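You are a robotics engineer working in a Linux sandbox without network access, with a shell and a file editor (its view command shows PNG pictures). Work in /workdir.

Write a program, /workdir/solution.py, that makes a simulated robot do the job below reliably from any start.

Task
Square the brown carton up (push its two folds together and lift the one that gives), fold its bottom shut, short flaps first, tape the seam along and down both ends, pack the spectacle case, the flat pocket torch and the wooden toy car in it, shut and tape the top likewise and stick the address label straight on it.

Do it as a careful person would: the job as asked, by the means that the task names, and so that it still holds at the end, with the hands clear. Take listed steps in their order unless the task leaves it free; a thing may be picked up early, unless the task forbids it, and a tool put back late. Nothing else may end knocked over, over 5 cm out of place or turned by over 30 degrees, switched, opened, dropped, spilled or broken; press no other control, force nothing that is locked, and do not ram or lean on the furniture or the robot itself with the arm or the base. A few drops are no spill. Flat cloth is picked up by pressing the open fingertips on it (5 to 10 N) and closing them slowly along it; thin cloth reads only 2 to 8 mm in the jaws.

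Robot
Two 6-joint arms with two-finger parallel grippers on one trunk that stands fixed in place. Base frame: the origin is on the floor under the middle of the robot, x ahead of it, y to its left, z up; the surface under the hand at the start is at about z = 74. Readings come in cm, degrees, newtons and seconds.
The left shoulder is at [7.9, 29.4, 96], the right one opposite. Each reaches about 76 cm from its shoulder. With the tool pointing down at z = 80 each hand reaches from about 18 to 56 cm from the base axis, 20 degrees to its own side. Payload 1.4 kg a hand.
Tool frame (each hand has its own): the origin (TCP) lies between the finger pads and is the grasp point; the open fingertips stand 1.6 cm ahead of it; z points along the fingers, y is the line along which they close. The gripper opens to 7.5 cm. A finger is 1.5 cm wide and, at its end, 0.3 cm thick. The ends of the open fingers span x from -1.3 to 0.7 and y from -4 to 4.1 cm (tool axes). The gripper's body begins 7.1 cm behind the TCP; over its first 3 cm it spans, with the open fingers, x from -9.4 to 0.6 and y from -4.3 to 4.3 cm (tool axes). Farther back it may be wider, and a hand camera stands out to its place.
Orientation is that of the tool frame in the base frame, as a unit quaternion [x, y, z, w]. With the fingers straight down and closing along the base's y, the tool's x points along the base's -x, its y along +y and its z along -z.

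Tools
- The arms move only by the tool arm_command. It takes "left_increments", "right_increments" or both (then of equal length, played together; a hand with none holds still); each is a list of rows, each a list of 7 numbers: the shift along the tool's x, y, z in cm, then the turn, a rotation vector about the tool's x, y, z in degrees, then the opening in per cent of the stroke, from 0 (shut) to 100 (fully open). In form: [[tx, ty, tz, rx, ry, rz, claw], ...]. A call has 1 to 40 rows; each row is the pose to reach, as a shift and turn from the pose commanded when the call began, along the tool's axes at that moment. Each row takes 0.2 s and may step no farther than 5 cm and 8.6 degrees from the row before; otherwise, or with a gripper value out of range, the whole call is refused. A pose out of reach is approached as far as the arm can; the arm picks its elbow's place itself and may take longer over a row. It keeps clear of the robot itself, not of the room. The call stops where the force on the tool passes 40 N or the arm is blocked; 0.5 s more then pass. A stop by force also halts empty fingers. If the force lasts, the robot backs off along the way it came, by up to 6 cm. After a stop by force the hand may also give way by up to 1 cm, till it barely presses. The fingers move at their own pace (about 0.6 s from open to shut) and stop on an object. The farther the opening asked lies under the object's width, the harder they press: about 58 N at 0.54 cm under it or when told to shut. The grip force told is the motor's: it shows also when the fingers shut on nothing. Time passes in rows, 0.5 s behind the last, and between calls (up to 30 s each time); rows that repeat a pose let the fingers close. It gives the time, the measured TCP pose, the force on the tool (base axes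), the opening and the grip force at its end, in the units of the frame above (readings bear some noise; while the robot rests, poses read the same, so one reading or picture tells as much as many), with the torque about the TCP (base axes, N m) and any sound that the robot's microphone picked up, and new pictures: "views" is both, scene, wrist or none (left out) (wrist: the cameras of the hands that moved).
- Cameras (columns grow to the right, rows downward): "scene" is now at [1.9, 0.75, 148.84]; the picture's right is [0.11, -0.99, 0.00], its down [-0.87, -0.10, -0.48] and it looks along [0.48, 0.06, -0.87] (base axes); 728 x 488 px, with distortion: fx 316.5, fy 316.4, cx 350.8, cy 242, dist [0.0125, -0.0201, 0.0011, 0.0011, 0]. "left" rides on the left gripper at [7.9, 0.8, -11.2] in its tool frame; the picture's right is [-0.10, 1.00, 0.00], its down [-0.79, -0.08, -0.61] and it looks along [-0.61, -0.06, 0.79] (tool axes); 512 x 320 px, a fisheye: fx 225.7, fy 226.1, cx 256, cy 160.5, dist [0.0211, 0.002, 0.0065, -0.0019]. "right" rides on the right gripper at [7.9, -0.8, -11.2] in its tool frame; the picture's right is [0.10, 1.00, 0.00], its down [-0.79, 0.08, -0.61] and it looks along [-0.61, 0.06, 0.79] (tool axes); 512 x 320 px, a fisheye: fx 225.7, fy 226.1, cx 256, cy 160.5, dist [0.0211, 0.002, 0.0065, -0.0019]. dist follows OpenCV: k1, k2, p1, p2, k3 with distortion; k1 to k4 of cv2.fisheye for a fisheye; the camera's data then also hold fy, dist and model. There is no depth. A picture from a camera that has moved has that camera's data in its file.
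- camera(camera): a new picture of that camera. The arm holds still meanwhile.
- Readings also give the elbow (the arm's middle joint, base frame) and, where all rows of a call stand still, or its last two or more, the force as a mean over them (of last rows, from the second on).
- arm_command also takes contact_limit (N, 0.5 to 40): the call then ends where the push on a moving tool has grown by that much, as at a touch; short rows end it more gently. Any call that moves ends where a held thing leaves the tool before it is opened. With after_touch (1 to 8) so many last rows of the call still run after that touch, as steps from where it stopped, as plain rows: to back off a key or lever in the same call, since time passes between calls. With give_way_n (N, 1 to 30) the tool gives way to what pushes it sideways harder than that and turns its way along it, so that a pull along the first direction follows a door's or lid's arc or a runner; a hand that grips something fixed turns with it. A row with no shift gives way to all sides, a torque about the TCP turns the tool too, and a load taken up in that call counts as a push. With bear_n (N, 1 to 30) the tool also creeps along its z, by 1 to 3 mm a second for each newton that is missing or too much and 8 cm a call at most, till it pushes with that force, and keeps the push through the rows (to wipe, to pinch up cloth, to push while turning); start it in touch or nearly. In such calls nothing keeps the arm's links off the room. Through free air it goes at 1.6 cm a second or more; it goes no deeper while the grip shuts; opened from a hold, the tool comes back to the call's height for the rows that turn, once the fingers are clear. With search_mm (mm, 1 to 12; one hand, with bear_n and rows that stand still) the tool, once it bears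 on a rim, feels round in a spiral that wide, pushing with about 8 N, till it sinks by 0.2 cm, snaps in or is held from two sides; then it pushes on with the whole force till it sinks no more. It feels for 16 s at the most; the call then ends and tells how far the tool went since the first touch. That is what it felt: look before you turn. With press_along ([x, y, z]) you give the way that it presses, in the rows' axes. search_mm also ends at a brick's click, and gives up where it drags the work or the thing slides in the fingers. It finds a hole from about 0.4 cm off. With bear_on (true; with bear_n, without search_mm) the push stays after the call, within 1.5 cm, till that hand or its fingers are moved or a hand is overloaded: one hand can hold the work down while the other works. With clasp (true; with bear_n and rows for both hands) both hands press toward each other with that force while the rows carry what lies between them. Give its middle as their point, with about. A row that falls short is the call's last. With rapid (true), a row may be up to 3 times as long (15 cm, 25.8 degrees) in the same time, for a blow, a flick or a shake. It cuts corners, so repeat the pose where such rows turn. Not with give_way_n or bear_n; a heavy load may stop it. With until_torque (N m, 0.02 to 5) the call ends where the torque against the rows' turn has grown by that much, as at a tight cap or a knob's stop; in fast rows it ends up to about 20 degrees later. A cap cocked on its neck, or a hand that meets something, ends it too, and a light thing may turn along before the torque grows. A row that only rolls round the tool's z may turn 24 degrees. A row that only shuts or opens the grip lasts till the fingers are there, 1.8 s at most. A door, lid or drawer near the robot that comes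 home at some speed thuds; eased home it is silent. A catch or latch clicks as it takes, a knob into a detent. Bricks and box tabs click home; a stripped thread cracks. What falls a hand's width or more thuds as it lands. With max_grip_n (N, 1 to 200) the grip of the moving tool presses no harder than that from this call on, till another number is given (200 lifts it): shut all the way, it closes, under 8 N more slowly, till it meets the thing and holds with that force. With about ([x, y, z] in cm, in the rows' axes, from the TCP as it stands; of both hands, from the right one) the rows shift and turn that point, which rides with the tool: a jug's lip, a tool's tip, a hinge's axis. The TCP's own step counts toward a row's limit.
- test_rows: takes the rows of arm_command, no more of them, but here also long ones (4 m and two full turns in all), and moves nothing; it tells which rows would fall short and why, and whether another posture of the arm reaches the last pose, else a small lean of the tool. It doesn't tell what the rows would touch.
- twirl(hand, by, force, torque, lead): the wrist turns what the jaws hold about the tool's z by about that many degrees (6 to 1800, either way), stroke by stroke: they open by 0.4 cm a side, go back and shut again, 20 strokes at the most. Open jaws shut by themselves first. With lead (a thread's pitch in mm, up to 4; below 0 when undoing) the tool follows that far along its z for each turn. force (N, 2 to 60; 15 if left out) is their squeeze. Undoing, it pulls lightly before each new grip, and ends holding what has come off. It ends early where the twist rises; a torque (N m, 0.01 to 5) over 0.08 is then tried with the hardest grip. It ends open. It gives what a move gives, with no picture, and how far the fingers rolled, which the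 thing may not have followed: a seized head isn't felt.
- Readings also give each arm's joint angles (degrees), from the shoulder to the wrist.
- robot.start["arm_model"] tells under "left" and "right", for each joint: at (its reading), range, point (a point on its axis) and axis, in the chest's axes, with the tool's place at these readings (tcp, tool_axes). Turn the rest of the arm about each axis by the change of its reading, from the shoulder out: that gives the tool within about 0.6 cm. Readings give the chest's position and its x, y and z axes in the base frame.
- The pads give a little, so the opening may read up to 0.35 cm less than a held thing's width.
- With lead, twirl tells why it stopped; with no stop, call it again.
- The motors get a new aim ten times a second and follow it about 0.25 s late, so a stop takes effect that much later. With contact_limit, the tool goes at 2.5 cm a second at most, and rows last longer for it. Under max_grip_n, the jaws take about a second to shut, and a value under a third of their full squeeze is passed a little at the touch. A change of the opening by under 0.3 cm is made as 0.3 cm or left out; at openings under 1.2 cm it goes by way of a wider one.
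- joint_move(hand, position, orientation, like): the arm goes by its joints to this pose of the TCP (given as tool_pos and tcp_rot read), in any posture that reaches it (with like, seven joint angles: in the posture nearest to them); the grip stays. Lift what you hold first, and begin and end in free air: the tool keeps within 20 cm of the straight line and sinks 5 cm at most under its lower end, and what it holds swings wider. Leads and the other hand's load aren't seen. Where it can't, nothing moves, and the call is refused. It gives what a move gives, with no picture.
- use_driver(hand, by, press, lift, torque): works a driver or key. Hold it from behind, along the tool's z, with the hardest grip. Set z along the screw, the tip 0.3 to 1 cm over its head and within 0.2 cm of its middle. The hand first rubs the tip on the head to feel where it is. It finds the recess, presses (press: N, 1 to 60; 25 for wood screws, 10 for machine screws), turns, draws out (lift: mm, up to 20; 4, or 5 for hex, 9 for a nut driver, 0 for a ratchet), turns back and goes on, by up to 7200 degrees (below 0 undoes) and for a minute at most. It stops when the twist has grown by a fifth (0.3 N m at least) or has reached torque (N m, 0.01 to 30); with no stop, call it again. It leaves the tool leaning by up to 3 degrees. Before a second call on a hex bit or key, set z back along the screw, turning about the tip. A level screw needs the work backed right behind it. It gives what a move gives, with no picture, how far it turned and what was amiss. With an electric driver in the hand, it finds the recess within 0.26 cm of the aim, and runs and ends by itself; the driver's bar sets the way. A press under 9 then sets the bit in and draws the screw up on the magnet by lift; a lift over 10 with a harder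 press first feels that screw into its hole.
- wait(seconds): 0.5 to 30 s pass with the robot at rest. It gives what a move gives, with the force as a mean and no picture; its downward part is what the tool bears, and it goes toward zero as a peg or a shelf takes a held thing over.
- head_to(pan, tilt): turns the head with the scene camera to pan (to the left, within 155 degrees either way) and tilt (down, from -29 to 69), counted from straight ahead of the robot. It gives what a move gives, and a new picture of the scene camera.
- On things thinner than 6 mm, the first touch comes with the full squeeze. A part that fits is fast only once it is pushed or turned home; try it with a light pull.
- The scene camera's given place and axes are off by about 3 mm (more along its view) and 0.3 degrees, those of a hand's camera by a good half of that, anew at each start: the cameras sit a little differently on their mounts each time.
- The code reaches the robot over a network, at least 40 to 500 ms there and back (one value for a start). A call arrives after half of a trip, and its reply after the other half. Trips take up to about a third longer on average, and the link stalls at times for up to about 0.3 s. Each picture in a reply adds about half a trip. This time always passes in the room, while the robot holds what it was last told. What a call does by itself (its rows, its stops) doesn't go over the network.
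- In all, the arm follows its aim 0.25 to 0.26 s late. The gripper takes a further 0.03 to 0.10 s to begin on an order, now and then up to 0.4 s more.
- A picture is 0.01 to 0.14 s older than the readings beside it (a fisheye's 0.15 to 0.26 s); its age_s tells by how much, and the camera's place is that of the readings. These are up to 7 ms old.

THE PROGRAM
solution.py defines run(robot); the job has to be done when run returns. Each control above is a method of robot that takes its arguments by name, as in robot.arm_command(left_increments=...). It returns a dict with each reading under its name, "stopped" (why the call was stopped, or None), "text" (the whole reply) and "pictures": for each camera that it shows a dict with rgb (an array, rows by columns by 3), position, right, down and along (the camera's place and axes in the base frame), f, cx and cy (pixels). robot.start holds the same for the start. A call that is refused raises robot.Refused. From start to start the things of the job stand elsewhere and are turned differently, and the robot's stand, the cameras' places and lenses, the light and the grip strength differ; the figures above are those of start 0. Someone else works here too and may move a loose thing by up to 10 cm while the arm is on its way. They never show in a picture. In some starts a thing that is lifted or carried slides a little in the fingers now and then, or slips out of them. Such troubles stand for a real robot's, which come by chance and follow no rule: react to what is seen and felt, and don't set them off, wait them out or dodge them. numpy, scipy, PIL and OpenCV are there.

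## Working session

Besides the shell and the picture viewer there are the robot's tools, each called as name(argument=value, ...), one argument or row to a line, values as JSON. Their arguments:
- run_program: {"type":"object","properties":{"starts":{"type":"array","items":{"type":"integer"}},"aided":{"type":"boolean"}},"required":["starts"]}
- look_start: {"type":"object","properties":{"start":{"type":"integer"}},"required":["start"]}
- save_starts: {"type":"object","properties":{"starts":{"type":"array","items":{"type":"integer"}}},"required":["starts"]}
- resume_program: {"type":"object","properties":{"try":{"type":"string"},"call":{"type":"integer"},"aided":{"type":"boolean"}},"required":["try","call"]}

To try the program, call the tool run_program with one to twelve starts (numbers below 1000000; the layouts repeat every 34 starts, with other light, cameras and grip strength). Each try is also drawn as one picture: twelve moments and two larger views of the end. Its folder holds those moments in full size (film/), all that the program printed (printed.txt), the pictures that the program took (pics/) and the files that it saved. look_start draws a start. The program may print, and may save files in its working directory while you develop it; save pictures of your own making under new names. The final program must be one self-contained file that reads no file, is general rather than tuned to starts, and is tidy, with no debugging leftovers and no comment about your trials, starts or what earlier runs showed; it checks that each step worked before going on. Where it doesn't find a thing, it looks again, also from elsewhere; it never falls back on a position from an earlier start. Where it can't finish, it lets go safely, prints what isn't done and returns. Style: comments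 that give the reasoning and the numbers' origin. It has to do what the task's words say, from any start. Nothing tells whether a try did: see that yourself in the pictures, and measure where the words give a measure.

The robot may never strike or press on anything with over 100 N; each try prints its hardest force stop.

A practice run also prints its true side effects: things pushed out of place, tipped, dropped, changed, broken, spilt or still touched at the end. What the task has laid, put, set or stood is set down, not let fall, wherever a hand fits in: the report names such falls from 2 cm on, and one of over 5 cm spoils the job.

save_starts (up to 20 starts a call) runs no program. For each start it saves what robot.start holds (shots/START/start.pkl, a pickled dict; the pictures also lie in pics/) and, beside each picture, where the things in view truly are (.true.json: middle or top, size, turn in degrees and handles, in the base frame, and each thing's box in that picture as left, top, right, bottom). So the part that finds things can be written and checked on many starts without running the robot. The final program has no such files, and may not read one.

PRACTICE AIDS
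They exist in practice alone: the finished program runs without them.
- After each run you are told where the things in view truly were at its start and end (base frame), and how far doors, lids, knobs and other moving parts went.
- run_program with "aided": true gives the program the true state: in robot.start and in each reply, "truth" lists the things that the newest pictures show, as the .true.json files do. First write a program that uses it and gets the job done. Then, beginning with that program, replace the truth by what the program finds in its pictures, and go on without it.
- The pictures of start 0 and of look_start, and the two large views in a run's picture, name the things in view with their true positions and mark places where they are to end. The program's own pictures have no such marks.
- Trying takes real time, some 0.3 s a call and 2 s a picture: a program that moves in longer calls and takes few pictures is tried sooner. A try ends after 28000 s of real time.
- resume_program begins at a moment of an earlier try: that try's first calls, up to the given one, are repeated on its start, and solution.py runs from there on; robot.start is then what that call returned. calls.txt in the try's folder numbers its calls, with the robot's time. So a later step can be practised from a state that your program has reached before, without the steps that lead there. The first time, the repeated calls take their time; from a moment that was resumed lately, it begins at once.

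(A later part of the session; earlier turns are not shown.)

```bash
cd /workdir && ls && wc -l src/*.py && cat build
```

```text
__pycache__
build
last
pics
py
runs
shots
show
solution.py
src
start0
tools
view
   276 src/arms.py
    38 src/base0.py
   113 src/dbg.py
   135 src/dev.py
    22 src/e1.py
    39 src/e10.py
    50 src/e11.py
    48 src/e12.py
    58 src/e13.py
    36 src/e14.py
    45 src/e15.py
    53 src/e16.py
    57 src/e17.py
    50 src/e18.py
    47 src/e19.py
    12 src/e2.py
    54 src/e20.py
    38 src/e21.py
    47 src/e22.py
    64 src/e23.py
    59 src/e24.py
    49 src/e25.py
    40 src/e26.py
    29 src/e3.py
     4 src/e30.py
     8 src/e31.py
    20 src/e4.py
    26 src/e5.py
    29 src/e6.py
    17 src/e7.py
    21 src/e8.py
    30 src/e9.py
   233 src/geo.py
   162 src/model.py
   239 src/see.py
   120 src/steps1.py
   197 src/steps2.py
   275 src/steps3.py
   220 src/steps4.py
    34 src/x.py
  3094 total
#!/bin/bash
# ./build e9 [RUN CALL] -> dev solution (with the commanded state of that moment)
cd /workdir; (cat src/geo.py src/model.py src/arms.py src/see.py $(ls src/steps*.py 2>/dev/null) src/dbg.py src/$1.py; [ -n "$2" ] && python3 tools/resume.py $2 $3) > solution.py; python3 -m py_compile solution.py
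```

```bash
cd /workdir && cat src/geo.py src/model.py
```

```text
import itertools
import math
from collections import namedtuple
from functools import partial

import numpy as np
import cv2
from scipy.optimize import minimize
from scipy.spatial.transform import Rotation as Rot

X, Y, Z = np.eye(3)
HANDS = ("left", "right")


def vec(*v):
    return np.array(v, float)


def cos(deg):
    return math.cos(math.radians(deg))


def sin(deg):
    return math.sin(math.radians(deg))


def acos(c):
    return math.degrees(math.acos(max(-1.0, min(1.0, c))))


def unit(v):
    v = np.asarray(v, float)
    return v / math.sqrt(v @ v)


def cross(a, b):
    return vec(a[1] * b[2] - a[2] * b[1], a[2] * b[0] - a[0] * b[2], a[0] * b[1] - a[1] * b[0])


def rot(axis, deg):
    """Rotation matrix about an axis."""
    (x, y, z), c, s = unit(axis).tolist(), cos(deg), sin(deg)
    t = 1 - c
    return np.array([[c + x * x * t, x * y * t - z * s, x * z * t + y * s],
                     [x * y * t + z * s, c + y * y * t, y * z * t - x * s],
                     [x * z * t - y * s, y * z * t + x * s, c + z * z * t]])


def rotvec(R):
    return Rot.from_matrix(R).as_rotvec(degrees=True)


def from_rotvec(v):
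    return Rot.from_rotvec(np.array(v, float), degrees=True).as_matrix()


def frame(z, y=None, x=None):
    """Axes (as columns) from the z axis and a hint for y or x."""
    z = unit(z)
    if y is not None:
        y = unit(y - z * np.dot(y, z))
        return np.column_stack([cross(y, z), y, z])
    x = unit(x - z * np.dot(x, z))
    return np.column_stack([x, cross(z, x), z])


def heading(deg):
    return vec(cos(deg), sin(deg), 0)


def bearing(v):
    return math.degrees(math.atan2(v[1], v[0]))


def wrap(deg, period=360):
    return (deg + period / 2) % period - period / 2


def pose(p, R=np.eye(3)):
    T = np.eye(4)
    T[:3, :3], T[:3, 3] = R, p
    return T


def inv(T):
    return pose(-T[:3, :3].T @ T[:3, 3], T[:3, :3].T)


def apply(T, pts):
    return np.asarray(pts, float) @ T[:3, :3].T + T[:3, 3]


def shifted(T, d):
    return pose(T[:3, 3] + d, T[:3, :3])


def turned(T, axis, deg, about):
    """The pose T after a turn about an axis through a point."""
    R = rot(axis, deg)
    return pose(about + R @ (T[:3, 3] - about), R @ T[:3, :3])


def gap(A, B):
    """Distance (cm) and angle (degrees) between two poses."""
    return np.linalg.norm(A[:3, 3] - B[:3, 3]), acos((np.sum(A[:3, :3] * B[:3, :3]) - 1) / 2)


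def blend(A, B, t):
    turn = from_rotvec(rotvec(A[:3, :3].T @ B[:3, :3]) * t)
    return pose(A[:3, 3] * (1 - t) + B[:3, 3] * t, A[:3, :3] @ turn)


DOWN = frame(-Z, y=Y)

# ---------------------------------------------------------------- kinematics
# Link lengths from arm_model. The angles here are the same for both arms: yaw, shoulder,
# elbow, wrist pitch, wrist yaw, roll; all zero is upper arm upright and tool straight ahead.
BASE = {"left": vec(6, 30, 96), "right": vec(6, -30, 96)}
UPPER, FORE, WRIST, TOOL = vec(0, 0, 26.4), vec(24.5, 0, 6), vec(7.4, 0, 0), vec(16.63, 0, -4.4)
TOOL_AXES = frame(X, y=Y)
Q_LO, Q_HI = vec(-148, -88, -88, -88, -88, -118), vec(148, 118, 85, 88, 88, 118)


def angles_of(hand, reading):
    a, side = reading, (1 if hand == "right" else -1)
    return vec(side * a[0], a[1], a[3] - 90, a[4], -side * (a[5] - 90), side * a[6])


def chain(hand, q):
    """Tool pose and the places of shoulder, elbow, wrist pitch and wrist yaw joints."""
    R = rot(Z, q[0])
    pts = [BASE[hand] + R @ vec(2, 0, 0)]
    for a, link in zip(q[1:4], (UPPER, FORE, WRIST)):
        R = R @ rot(Y, a)
        pts.append(pts[-1] + R @ link)
    R = R @ rot(Z, q[4]) @ rot(X, q[5])
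    return pose(pts[-1] + R @ TOOL, R @ TOOL_AXES), np.array(pts)


def solve(hand, T):
    """Joint angles (elbow up) for a tool pose, and the room in degrees to the nearest limit."""
    R = T[:3, :3] @ TOOL_AXES.T
    w = T[:3, 3] - R @ TOOL - BASE[hand]
    yaw = bearing(w)
    M = rot(Z, -yaw) @ R
    pitch, swing, roll = bearing((M[0, 0], -M[2, 0])), 90 - acos(M[1, 0]), bearing((M[1, 1], -M[1, 2]))
    r = math.hypot(w[0], w[1]) - 2 - WRIST[0] * cos(pitch)
    h = w[2] + WRIST[0] * sin(pitch)
    a, b, d = UPPER[2], math.hypot(*FORE), math.hypot(r, h)
    shoulder = bearing((h, r)) - acos((d * d + a * a - b * b) / (2 * a * d))
    elbow = acos((d * d - a * a - b * b) / (2 * a * b)) - bearing((FORE[2], FORE[0]))
    q = vec(yaw, shoulder, elbow, wrap(pitch - shoulder - elbow), swing, roll)
    # A nearly straight elbow counts as a limit too: 1 cm of reach is worth 5 degrees.
    return q, min((q - Q_LO).min(), (Q_HI - q).min(), 5 * (a + b - 0.3 - d))


# ---------------------------------------------------------------- cameras
class View:
    """One picture with its camera model."""

    def __init__(self, pic):
        self.rgb = np.ascontiguousarray(pic["rgb"])
        self.T = pose(pic["position"], np.column_stack([pic["right"], pic["down"], pic["along"]]))
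        u, _, vt = np.linalg.svd(self.T[:3, :3])
        self.T[:3, :3] = u @ vt
        self.K = np.array([[pic["f"], 0, pic["cx"]], [0, pic.get("fy", pic["f"]), pic["cy"]], [0, 0, 1.0]])
        self.dist = np.array(pic.get("dist", np.zeros(5)), float)
        self.fisheye = pic.get("model") == "fisheye"

    def project(self, pts):
        c = apply(inv(self.T), pts)
        x, y, z = c[..., 0], c[..., 1], c[..., 2]
        k = self.dist
        if self.fisheye:
            r = np.hypot(x, y) + 1e-9
            t = np.arctan2(r, z)
            s = t * (1 + k[0] * t**2 + k[1] * t**4 + k[2] * t**6 + k[3] * t**8) / r
            u, v = x * s, y * s
        else:
            z = np.maximum(z, 1e-3)
            x, y = np.clip(x / z, -1.6, 1.6), np.clip(y / z, -1.6, 1.6)
            r2 = x * x + y * y
            s = 1 + k[0] * r2 + k[1] * r2**2 + k[4] * r2**3
            u = x * s + 2 * k[2] * x * y + k[3] * (r2 + 2 * x * x)
            v = y * s + k[2] * (r2 + 2 * y * y) + 2 * k[3] * x * y
        return np.stack([u * self.K[0, 0] + self.K[0, 2], v * self.K[1, 1] + self.K[1, 2]], -1)

    def rays(self, px):
        px = np.asarray(px, float).reshape(-1, 1, 2)
        if self.fisheye:
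            n = (px[:, 0] - self.K[:2, 2]) / np.diag(self.K)[:2]
            s = np.linalg.norm(n, axis=1) + 1e-9
            t, k = s.copy(), self.dist
            for _ in range(6):
                t = s / (1 + k[0] * t**2 + k[1] * t**4 + k[2] * t**6 + k[3] * t**8)
            d = np.column_stack([n * (np.sin(t) / s)[:, None], np.cos(t)])
        else:
            n = cv2.undistortPoints(px, self.K, self.dist)[:, 0]
            d = np.column_stack([n, np.ones(len(n))])
            d /= np.linalg.norm(d, axis=1)[:, None]
        return d @ self.T[:3, :3].T

    def on_plane(self, px, point, normal=Z):
        d, o = self.rays(px), self.T[:3, 3]
        return o + d * (np.dot(point - o, normal) / (d @ normal))[:, None]

    def warp(self, origin, du, dv, size, image=None):
        """Square-on picture of a plane: pixel (i, j) shows origin + i * du + j * dv."""
        i, j = np.meshgrid(np.arange(size[0]), np.arange(size[1]))
        px = self.project(origin + i[..., None] * du + j[..., None] * dv).astype(np.float32)
        return cv2.remap(self.rgb if image is None else image, px[..., 0], px[..., 1], cv2.INTER_LINEAR)


def jacobian(hand, q):
    """Rows: TCP shift (cm) and turn (rad) for a radian of each joint."""
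    T, pts = chain(hand, q)
    R = rot(Z, q[0])
    side = R @ Y
    axes = [Z, side, side, side, R @ rot(Y, q[1] + q[2] + q[3]) @ Z, T[:3, 2]]
    points = [BASE[hand], *pts, pts[3]]
    return np.array([[*cross(a, T[:3, 3] - p), *a] for a, p in zip(axes, points)]).T


# Stiffness of the joints (N m / rad), fitted to the lag and the force read while pressing.
STIFFNESS = vec(300, 280, 200, 15, 14, 10.3)


def loaded(hand, T, *pushes):
    """The command under which the soft arm stands at T while it exerts each (force, point)."""
    q = solve(hand, T)[0]
    J = jacobian(hand, q)
    torque = sum(J[:3].T @ force + J[3:].T @ cross(at - T[:3, 3], force) for force, at in pushes) / 100
    return chain(hand, q + np.degrees(torque / STIFFNESS))[0]


# ---------------------------------------------------------------- shapes
TABLE = 74.0
TIP = vec(-0.3, 0, 1.6)  # middle of the finger ends in the tool frame


class Block:
    """A box in the room: the pose of its middle and its half sizes."""

    def __init__(self, T, size):
        self.T, self.half = T, np.asarray(size, float) / 2

    def distance(self, pts):
        d = np.abs((pts - self.T[:3, 3]) @ self.T[:3, :3]) - self.half
        return np.linalg.norm(np.maximum(d, 0), axis=-1) + np.minimum(d.max(-1), 0)

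    def balls(self, radius=1.5):
        """Balls that roughly fill the block."""
        radius = min(radius, *self.half)
        rows = [np.linspace(radius - h, h - radius, int(np.ceil(h / 2))) if h > 2 else [0] for h in self.half]
        middles = apply(self.T, list(itertools.product(*rows)))
        return np.column_stack([middles, np.full(len(middles), radius)])


def filled(blocks):
    return np.vstack([block.balls() for block in blocks])


# The plate that carries the arms and the mast of the head, measured in the scene picture.
TRUNK = [Block(pose([3.5, 0, 87]), (22, 86, 5)), Block(pose([-3, 0, 120]), (8, 8, 62))]

# Balls (x, y, z, radius) that cover a finger, with y counted from its pad, and the rest of a hand.
FINGER = np.array([[0.3, 0.15, 1.35, 0.25], [-1, 0.15, 1.35, 0.25], [0.1, 0.5, -1.5, 0.5], [-3.1, 0.5, -1.5, 0.5],
                   [-0.3, 1.0, -4.8, 1.0], [-4.4, 1.0, -4.8, 1.0], [-8.4, 1.0, -5.2, 1.0]])
FINGER_ENDS = [0, 1, 2, 7, 8, 9]
PALM = np.array([[x, y, -8.3, 1.4] for x in (-0.6, -4.4, -8.2) for y in (-3.1, 0, 3.1)]
                + [[-4.4, 0, -12.5, 3.6], [-4.4, 0, -16.6, 4.0], [3, 0, -11.8, 1.0], [8.2, 0, -11.8, 2.4]])


def balls(hand, q, opening=0.0):
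    """Balls that cover the hand and the arm, in the base frame."""
    T, joints = chain(hand, q)
    finger = FINGER + vec(0, opening / 2, 0, 0)
    local = np.vstack([finger, finger * vec(1, -1, 1, 1), PALM])
    shoulder, elbow, wrist = joints[:3]
    arm = [[*wrist, 4.5], [*elbow, 5.5]] + [[*(elbow + (wrist - elbow) * t), 4.5] for t in (0.25, 0.5, 0.75)]
    arm += [[*(shoulder + (elbow - shoulder) * t), 4.0] for t in (0.5, 0.75)]
    return np.vstack([np.column_stack([apply(T, local[:, :3]), local[:, 3]]), arm])


def room(b, blocks):
    """Least distance between balls and blocks."""
    return min([(k.distance(b[:, :3]) - b[:, 3]).min() for k in blocks], default=99.0)


def apart(a, b):
    """Least distance between two sets of balls."""
    return (np.linalg.norm(a[:, None, :3] - b[None, :, :3], axis=-1) - a[:, None, 3] - b[None, :, 3]).min()


def own_room(hand, b):
    """Distance of the hand and wrist from the trunk and from the arm's own shoulder and upper arm."""
    own = np.vstack([b[-2:], [[*BASE[hand], 6.0]]])
    return min(room(b[:-6], TRUNK), apart(b[:-6], own))


# The carton's inner sizes, the length of its flaps and the card's thickness. The creases of the
# short flaps lie one card lower than those of the long ones, which are to lie on top.
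LENGTH, WIDTH, HEIGHT, FLAP, CARD = 22.0, 16.0, 10.1, 8.0, 0.35


class Carton:
    """The carton: x runs along the seam and z toward the end that is worked on.

    Its sides are counted round z from +x on, so that 0 and 2 are the short ones. The flaps' angles
    are 0 when open and 90 when shut; None stands for an end that is taped or of no interest.
    """

    def __init__(self, T, shear=90, upper=(0, 0, 0, 0), lower=(0, 0, 0, 0)):
        self.T, self.shear, self.upper, self.lower = T, shear, upper, lower
        self.middle, self.seam, self.axis = T[:3, 3], T[:3, 0], T[:3, 2]
        self.across = rot(self.axis, shear) @ self.seam

    def but(self, **changes):
        return Carton(**{**dict(T=self.T, shear=self.shear, upper=self.upper, lower=self.lower), **changes})

    def side(self, k):
        """Middle of a wall's inner face, the way along it, the way out of it, and its length."""
        sign = 1 if k < 2 else -1
        if k % 2:
            p, along, length = self.across * WIDTH / 2, -self.seam, LENGTH
        else:
            p, along, length = self.seam * LENGTH / 2, self.across, WIDTH
        return self.middle + sign * p, sign * along, sign * cross(along, self.axis), length

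    def flap(self, k, angle, end=1):
        """Middle of a flap's crease, the way from there to its edge, and the way out of its outer face."""
        p, _, out, _ = self.side(k)
        up = end * self.axis
        crease = p + up * (HEIGHT / 2 - (0 if k % 2 else 0.4))
        return crease, up * cos(angle) - out * sin(angle), out * cos(angle) + up * sin(angle)

    def hinge(self, k, angle=None):
        """The frame of an upper flap: x runs along its crease, z from there toward its edge."""
        crease, edge, face = self.flap(k, self.upper[k] if angle is None else angle)
        return pose(crease + CARD / 2 * face, frame(edge, x=self.side(k)[1]))

    def folded(self, k, angle):
        return self.but(upper=(*self.upper[:k], angle, *self.upper[k + 1:]))

    def on_flap(self, k, angle, reach, along=0.0, above=0.0):
        """A point on or above the outer face of an upper flap."""
        crease, edge, face = self.flap(k, angle)
        return crease + reach * edge + along * self.side(k)[1] + (CARD + above) * face

    def blocks(self):
        found = []
        for k in range(4):
            p, along, out, length = self.side(k)
            found.append(Block(pose(p + out * CARD / 2, frame(out, x=along)), (length, HEIGHT, CARD)))
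            for end, angles in ((1, self.upper), (-1, self.lower)):
                if angles is not None:
                    crease, edge, face = self.flap(k, angles[k], end)
                    middle = crease + edge * FLAP / 2 + face * CARD / 2
                    found.append(Block(pose(middle, frame(face, x=along)), (length, FLAP, CARD)))
        return found

    def panels(self):
        """The corners of each wall, open flap and shut end."""
        found = []
        for k in range(4):
            p, along, out, length = self.side(k)
            ends = np.outer((-1, 1), along * length / 2)
            found.append(np.vstack([p + out * CARD + ends + e * self.axis * HEIGHT / 2 for e in (1, -1)]))
            for end, angles in ((1, self.upper), (-1, self.lower)):
                if angles is not None:
                    crease, edge, face = self.flap(k, angles[k], end)
                    found.append(np.vstack([crease + face * CARD + ends * 0.97 + r * edge for r in (0, FLAP)]))
        walls = np.vstack(found[::len(found) // 4])
        for end, angles in ((1, self.upper), (-1, self.lower)):
            if angles is None:
                found.append(walls[end * (walls - self.middle) @ self.axis > 0] + end * CARD * self.axis)
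        return found

    def moved(self, shift=0 * Z, yaw=0.0):
        return self.but(T=shifted(turned(self.T, Z, yaw, self.middle), shift))

    def resting(self, above=0.0):
        """The same carton with its lowest point on the table, or so far above it."""
        return self.moved((TABLE + above - np.vstack(self.panels())[:, 2].min()) * Z)

    def hull(self):
        """Solid blocks round the body and round the flaps of each end, for moves through free air."""
        found = [Block(self.T, (LENGTH + 2 * CARD + WIDTH * abs(cos(self.shear)), WIDTH + 2 * CARD, HEIGHT))]
        for end, angles in ((1, self.upper), (-1, self.lower)):
            if angles is not None:
                height = FLAP * max(0.05, max(cos(a) for a in angles))
                wider = 2 * FLAP * max(0, sin(-min(angles)))
                size = (2 * found[0].half[0] + wider, 2 * found[0].half[1] + wider, height)
                found.append(Block(self.T @ pose([0, 0, end * (HEIGHT + height) / 2]), size))
        return found
```

```bash
cd /workdir && cat src/arms.py
```

```text
# ---------------------------------------------------------------- moving
class Failed(Exception):
    """A step did not work and the job cannot go on."""


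class Stopped(Failed):
    """A move ended early: the hand met something, or lost what it held."""


def other(hand):
    return HANDS[hand == "left"]


def tip_at(p, R):
    """The tool pose that has the finger ends at p."""
    return pose(p - R @ TIP, R)


def pointing(p, pitch, azimuth, roll=0):
    """Finger ends at p, pointing down by pitch. With no roll the jaws are level and the camera is below."""
    z = heading(azimuth) * cos(pitch) - Z * sin(pitch)
    return tip_at(p, frame(z, y=heading(azimuth + 90)) @ rot(Z, roll))


def drawn_back(T, by):
    return T @ pose([0, 0, -by])


def steps(A, B, step, turn):
    d, a = gap(A, B)
    return max(1, int(np.ceil(max(d / step, a / turn) - 1e-6)))


Plan = namedtuple("Plan", "score choice way")


def feasible(plan, what, least=-1.0):
    """The balls round the hand are generous, so a plan may cut into them a little."""
    if plan.score < least:
        raise Failed("found no way to " + what)
    return plan


class Arms:
    """Turns poses in the base frame into rows, and keeps track of what was commanded."""

    def __init__(self, robot):
        self.robot = robot
        self.note(robot.start)
        self.aim = {h: self.at(h) for h in HANDS}
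        self.opening = {h: self.width(h) for h in HANDS}
        self.load = {h: np.zeros((0, 4)) for h in HANDS}  # balls round a held thing, in the tool frame
        self.blocks = {}
        self.random = np.random.default_rng(0)

    def note(self, reply):
        if "left_tool_pos" in reply:
            self.now = reply
        return reply

    def call(self, name, **args):
        return self.note(getattr(self.robot, name)(**args))

    def at(self, hand):
        return pose(self.now[hand + "_tool_pos"], Rot.from_quat(self.now[hand + "_tcp_rot"]).as_matrix())

    def tip(self, hand):
        return apply(self.at(hand), TIP)

    def width(self, hand):
        return self.now[hand + "_grip_width"]

    def force(self, hand):
        return vec(*self.now[hand + "_ft_force"])

    def play(self, paths, **options):
        """One row for each pose."""
        count = max(map(len, paths.values()))
        paths = {h: p + p[-1:] * (count - len(p)) for h, p in paths.items()}
        for i in range(0, count, 40):
            for h, path in paths.items():
                moves = [inv(self.aim[h]) @ T for T in path[i:i + 40]]
                claw = float(np.clip(self.opening[h] / 0.075, 0, 100))
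                options[h + "_increments"] = [[*M[:3, 3].tolist(), *rotvec(M[:3, :3]).tolist(), claw] for M in moves]
            reply = self.call("arm_command", **options)
            for h, path in paths.items():
                short = reply["stopped"] or h + " hand out of reach" in reply["text"]
                self.aim[h] = self.at(h) if short else path[i:i + 40][-1]
            if reply["stopped"]:
                raise Stopped("a move was stopped: %s" % reply["stopped"])

    def glide(self, left=(), right=(), step=2.5, turn=7, hold=0, **options):
        """Straight moves through the given poses, both hands in step."""
        ways = {h: list(w) for h, w in zip(HANDS, (left, right)) if len(w)}
        paths, last = {h: [] for h in ways}, dict(self.aim)
        for i in range(max(map(len, ways.values()))):
            goals = {h: w[min(i, len(w) - 1)] for h, w in ways.items()}
            n = max(steps(last[h], T, step, turn) for h, T in goals.items())
            for h, T in goals.items():
                paths[h] += [blend(last[h], T, (k + 1) / n) for k in range(n)]
            last = goals
        self.play({h: p + p[-1:] * hold for h, p in paths.items()}, **options)

    def move(self, hand, *way, **options):
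        self.glide(**{hand: way}, **options)

    def jaws(self, hand, opening, **options):
        self.opening[hand] = opening
        self.play({hand: [self.aim[hand]] * 3}, **options)

    def ahead(self, hand, T):
        """The command that brings the hand to T if it lags as it does now."""
        return T @ inv(self.at(hand)) @ self.aim[hand]

    def settle(self, goals, within=0.25, axes=(1, 1, 1), turn=False):
        """Makes up for the soft joints' lag till the readings are at the goals. Gives the lag by hand."""
        if turn:
            self.glide(**{h: [self.ahead(h, T)] for h, T in goals.items()})
        for _ in range(2):
            errors = {h: (T[:3, 3] - self.at(h)[:3, 3]) * axes for h, T in goals.items()}
            if max(np.linalg.norm(e) for e in errors.values()) < within:
                break
            self.glide(**{h: [shifted(self.aim[h], np.clip(e, -1.5, 1.5))] for h, e in errors.items()})
        return {h: self.aim[h][:3, 3] - T[:3, 3] for h, T in goals.items()}

    def feel(self, hands, way, force=5.0, step=0.3, farthest=3.0):
        """Edges the hands on till each meets something. Gives where their finger ends then read.

        The hands must have come that way already, so that the joints' friction is in the first reading. Steps are
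        short since an upright hand is as stiff as 30 N a centimetre.
        """
        before = {h: self.force(h) @ way for h in hands}
        going = list(hands)
        for _ in range(int(farthest / step)):
            self.glide(**{h: [shifted(self.aim[h], step * way)] for h in going})
            going = [h for h in going if before[h] - self.force(h) @ way < force]
            if not going:
                break
        return {h: self.tip(h) for h in hands}

    def body(self, hand):
        """Balls round an arm where it is now."""
        return self.shape(hand, solve(hand, self.at(hand))[0])

    def shape(self, hand, q, opening=None):
        """Balls round an arm and what it holds."""
        b = balls(hand, q, self.opening[hand] if opening is None else opening)
        load = self.load[hand]
        if len(load):
            b = np.vstack([np.column_stack([apply(chain(hand, q)[0], load[:, :3]), load[:, 3]]), b])
        return b

    def shapes(self, hand, way, opening=None):
        return [self.shape(hand, solve(hand, T)[0], w) for T, w in zip(way, np.broadcast_to(opening, len(way)))]

    def clearance(self, hand, q, mate=None, skip=()):
        b = self.shape(hand, q)
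        blocks = [k for name, ks in self.blocks.items() if name not in skip for k in ks]
        free = min(room(b, blocks), (b[:, 2] - b[:, 3]).min() - TABLE, own_room(hand, b))
        return free if mate is None else min(free, apart(b, mate))

    def route(self, hand, goal):
        """Joint angles along a free way to a pose: straight if possible, else by two random trees."""
        mate = self.body(other(hand))
        ends = [np.clip(solve(hand, T)[0], Q_LO + 0.5, Q_HI - 0.5) for T in (self.aim[hand], goal)]
        tight = [self.clearance(hand, q, mate) for q in ends]
        places = [chain(hand, q)[0][:3, 3] for q in ends]

        def free(q):
            # 3 cm of room are kept, less close to an end that has less itself.
            p = chain(hand, q)[0][:3, 3]
            need = min([3.0] + [c - 0.3 + 0.15 * np.linalg.norm(p - e) for c, e in zip(tight, places)])
            return self.clearance(hand, q, mate) > need

        def joined(a, b):
            n = int(np.abs((b - a) * vec(1, 1, 0.8, 0.5, 0.5, 0.4)).max() / 2) + 1
            return all(free(a + (b - a) * k / n) for k in sorted(range(1, n + 1), key=lambda k: -(k & -k)))

        if joined(*ends):
            return ends
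        trees = [[(q, None)] for q in ends]
        lo = np.maximum(np.minimum(*ends) - 50, vec(-100, -60, -70, -80, -75, -112))
        hi = np.minimum(np.maximum(*ends) + 50, vec(100, 80, 80, 84, 75, 112))
        for k in range(3000):
            mine, theirs = trees[k % 2], trees[1 - k % 2]
            target = self.random.uniform(lo, hi)
            near = min(mine, key=lambda node: np.linalg.norm(node[0] - target))
            q = near[0] + (target - near[0]) * min(1, 35 / np.linalg.norm(target - near[0]))
            if not joined(near[0], q):
                continue
            mine.append((q, near))
            meet = min(theirs, key=lambda node: np.linalg.norm(node[0] - q))
            if joined(q, meet[0]):
                halves = [[], []]
                for half, node in zip(halves, (mine[-1], meet) if k % 2 == 0 else (meet, mine[-1])):
                    while node:
                        half.append(node[0])
                        node = node[1]
                way = halves[0][::-1] + halves[1]
                for _ in range(40):
                    i, j = sorted(self.random.choice(len(way) - 1, 2))
                    a, b = (way[n] + (way[n + 1] - way[n]) * self.random.uniform() for n in (i, j))
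                    if i < j and joined(a, b):
                        way[i + 1:j + 1] = [a, b]
                return way
        raise Failed("found no free way for the %s arm" % hand)

    def travel(self, hand, goal, step=4.0, turn=8.0, **options):
        """A move through free air, round whatever is known to stand there."""
        way = self.route(hand, goal)
        fine = [chain(hand, a + (b - a) * t)[0] for a, b in zip(way, way[1:])
                for t in np.linspace(0, 1, int(np.abs(b - a).max() * 1.5) + 2)[1:]][:-1] + [goal]
        path, last = [], self.aim[hand]
        for T, after in zip(fine, fine[1:] + [None]):
            if after is None or steps(last, after, step, turn) > 1:
                n = steps(last, T, step, turn)
                path += [blend(last, T, (k + 1) / n) for k in range(n)]
                last = T
        self.play({hand: path}, **options)

    def rate(self, hand, way, opening=None, skip=(), work=None, mates=None, floor=-99.0):
        """The least room along a way, in cm; 5 degrees to a joint's limit count as 1 cm.

        For each pose, opening may give the jaws' width, work the blocks that the finger ends work on,
        and mates the other arm's balls.
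        """
        blocks = [k for name, ks in self.blocks.items() if name not in skip for k in ks]
        worst, solved, held = 99.0, [], len(self.load[hand])
        for T in way:
            q, margin = solve(hand, T)
            worst = min(worst, margin / 5)
            if worst <= floor:
                return worst
            solved.append(q)
        for i, (q, width) in enumerate(zip(solved, np.broadcast_to(opening, len(way)))):
            b = self.shape(hand, q, width)
            # The finger ends are meant to touch; what lies behind them may come close, if it must.
            rest = np.delete(b[held:], FINGER_ENDS, 0)
            near = min(room(rest, work[i] if work else ()), (rest[:, 2] - rest[:, 3]).min() - TABLE)
            worst = min(worst, room(b, blocks), own_room(hand, b), 2.5 * near)
            if mates:
                worst = min(worst, apart(b, mates[i]))
            if worst <= floor:
                break
        return worst

    def choose(self, hand, make, choices, cost=None, enough=3.0, **rating):
        """Of the ways that make() gives for the choices (if any), the one with the most room, less its cost."""
        best = Plan(-99.0, None, None)
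        priced = [(cost(*choice) if cost else 0, choice) for choice in itertools.product(*choices)]
        for price, choice in sorted(priced, key=lambda entry: entry[0]):
            way = make(*choice) if enough - price > best.score else None
            if way:
                score = min(enough, self.rate(hand, way, floor=best.score + price, **rating)) - price
                if score > best.score:
                    best = Plan(score, choice, way)
        return best

    def choose_both(self, make, choices, **options):
        """Ways that the two hands can go at the same time; choices and ways are given by hand."""
        alone = {h: self.choose(h, partial(make, h), choices, **options) for h in HANDS}
        best = Plan(-99.0, None, None)
        if min(plan.score for plan in alone.values()) <= best.score:
            return best
        for first in HANDS:
            score, choice, way = alone[first]
            second = other(first)
            mates = self.shapes(first, way, options.get("opening"))
            mate = self.choose(second, partial(make, second), choices, mates=mates, **options)
            if min(score, mate.score) > best.score:
                best = Plan(min(score, mate.score), {first: choice, second: mate.choice}, {first: way, second: mate.way})
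            if best.score >= min(plan.score for plan in alone.values()):
                break
        return best
```

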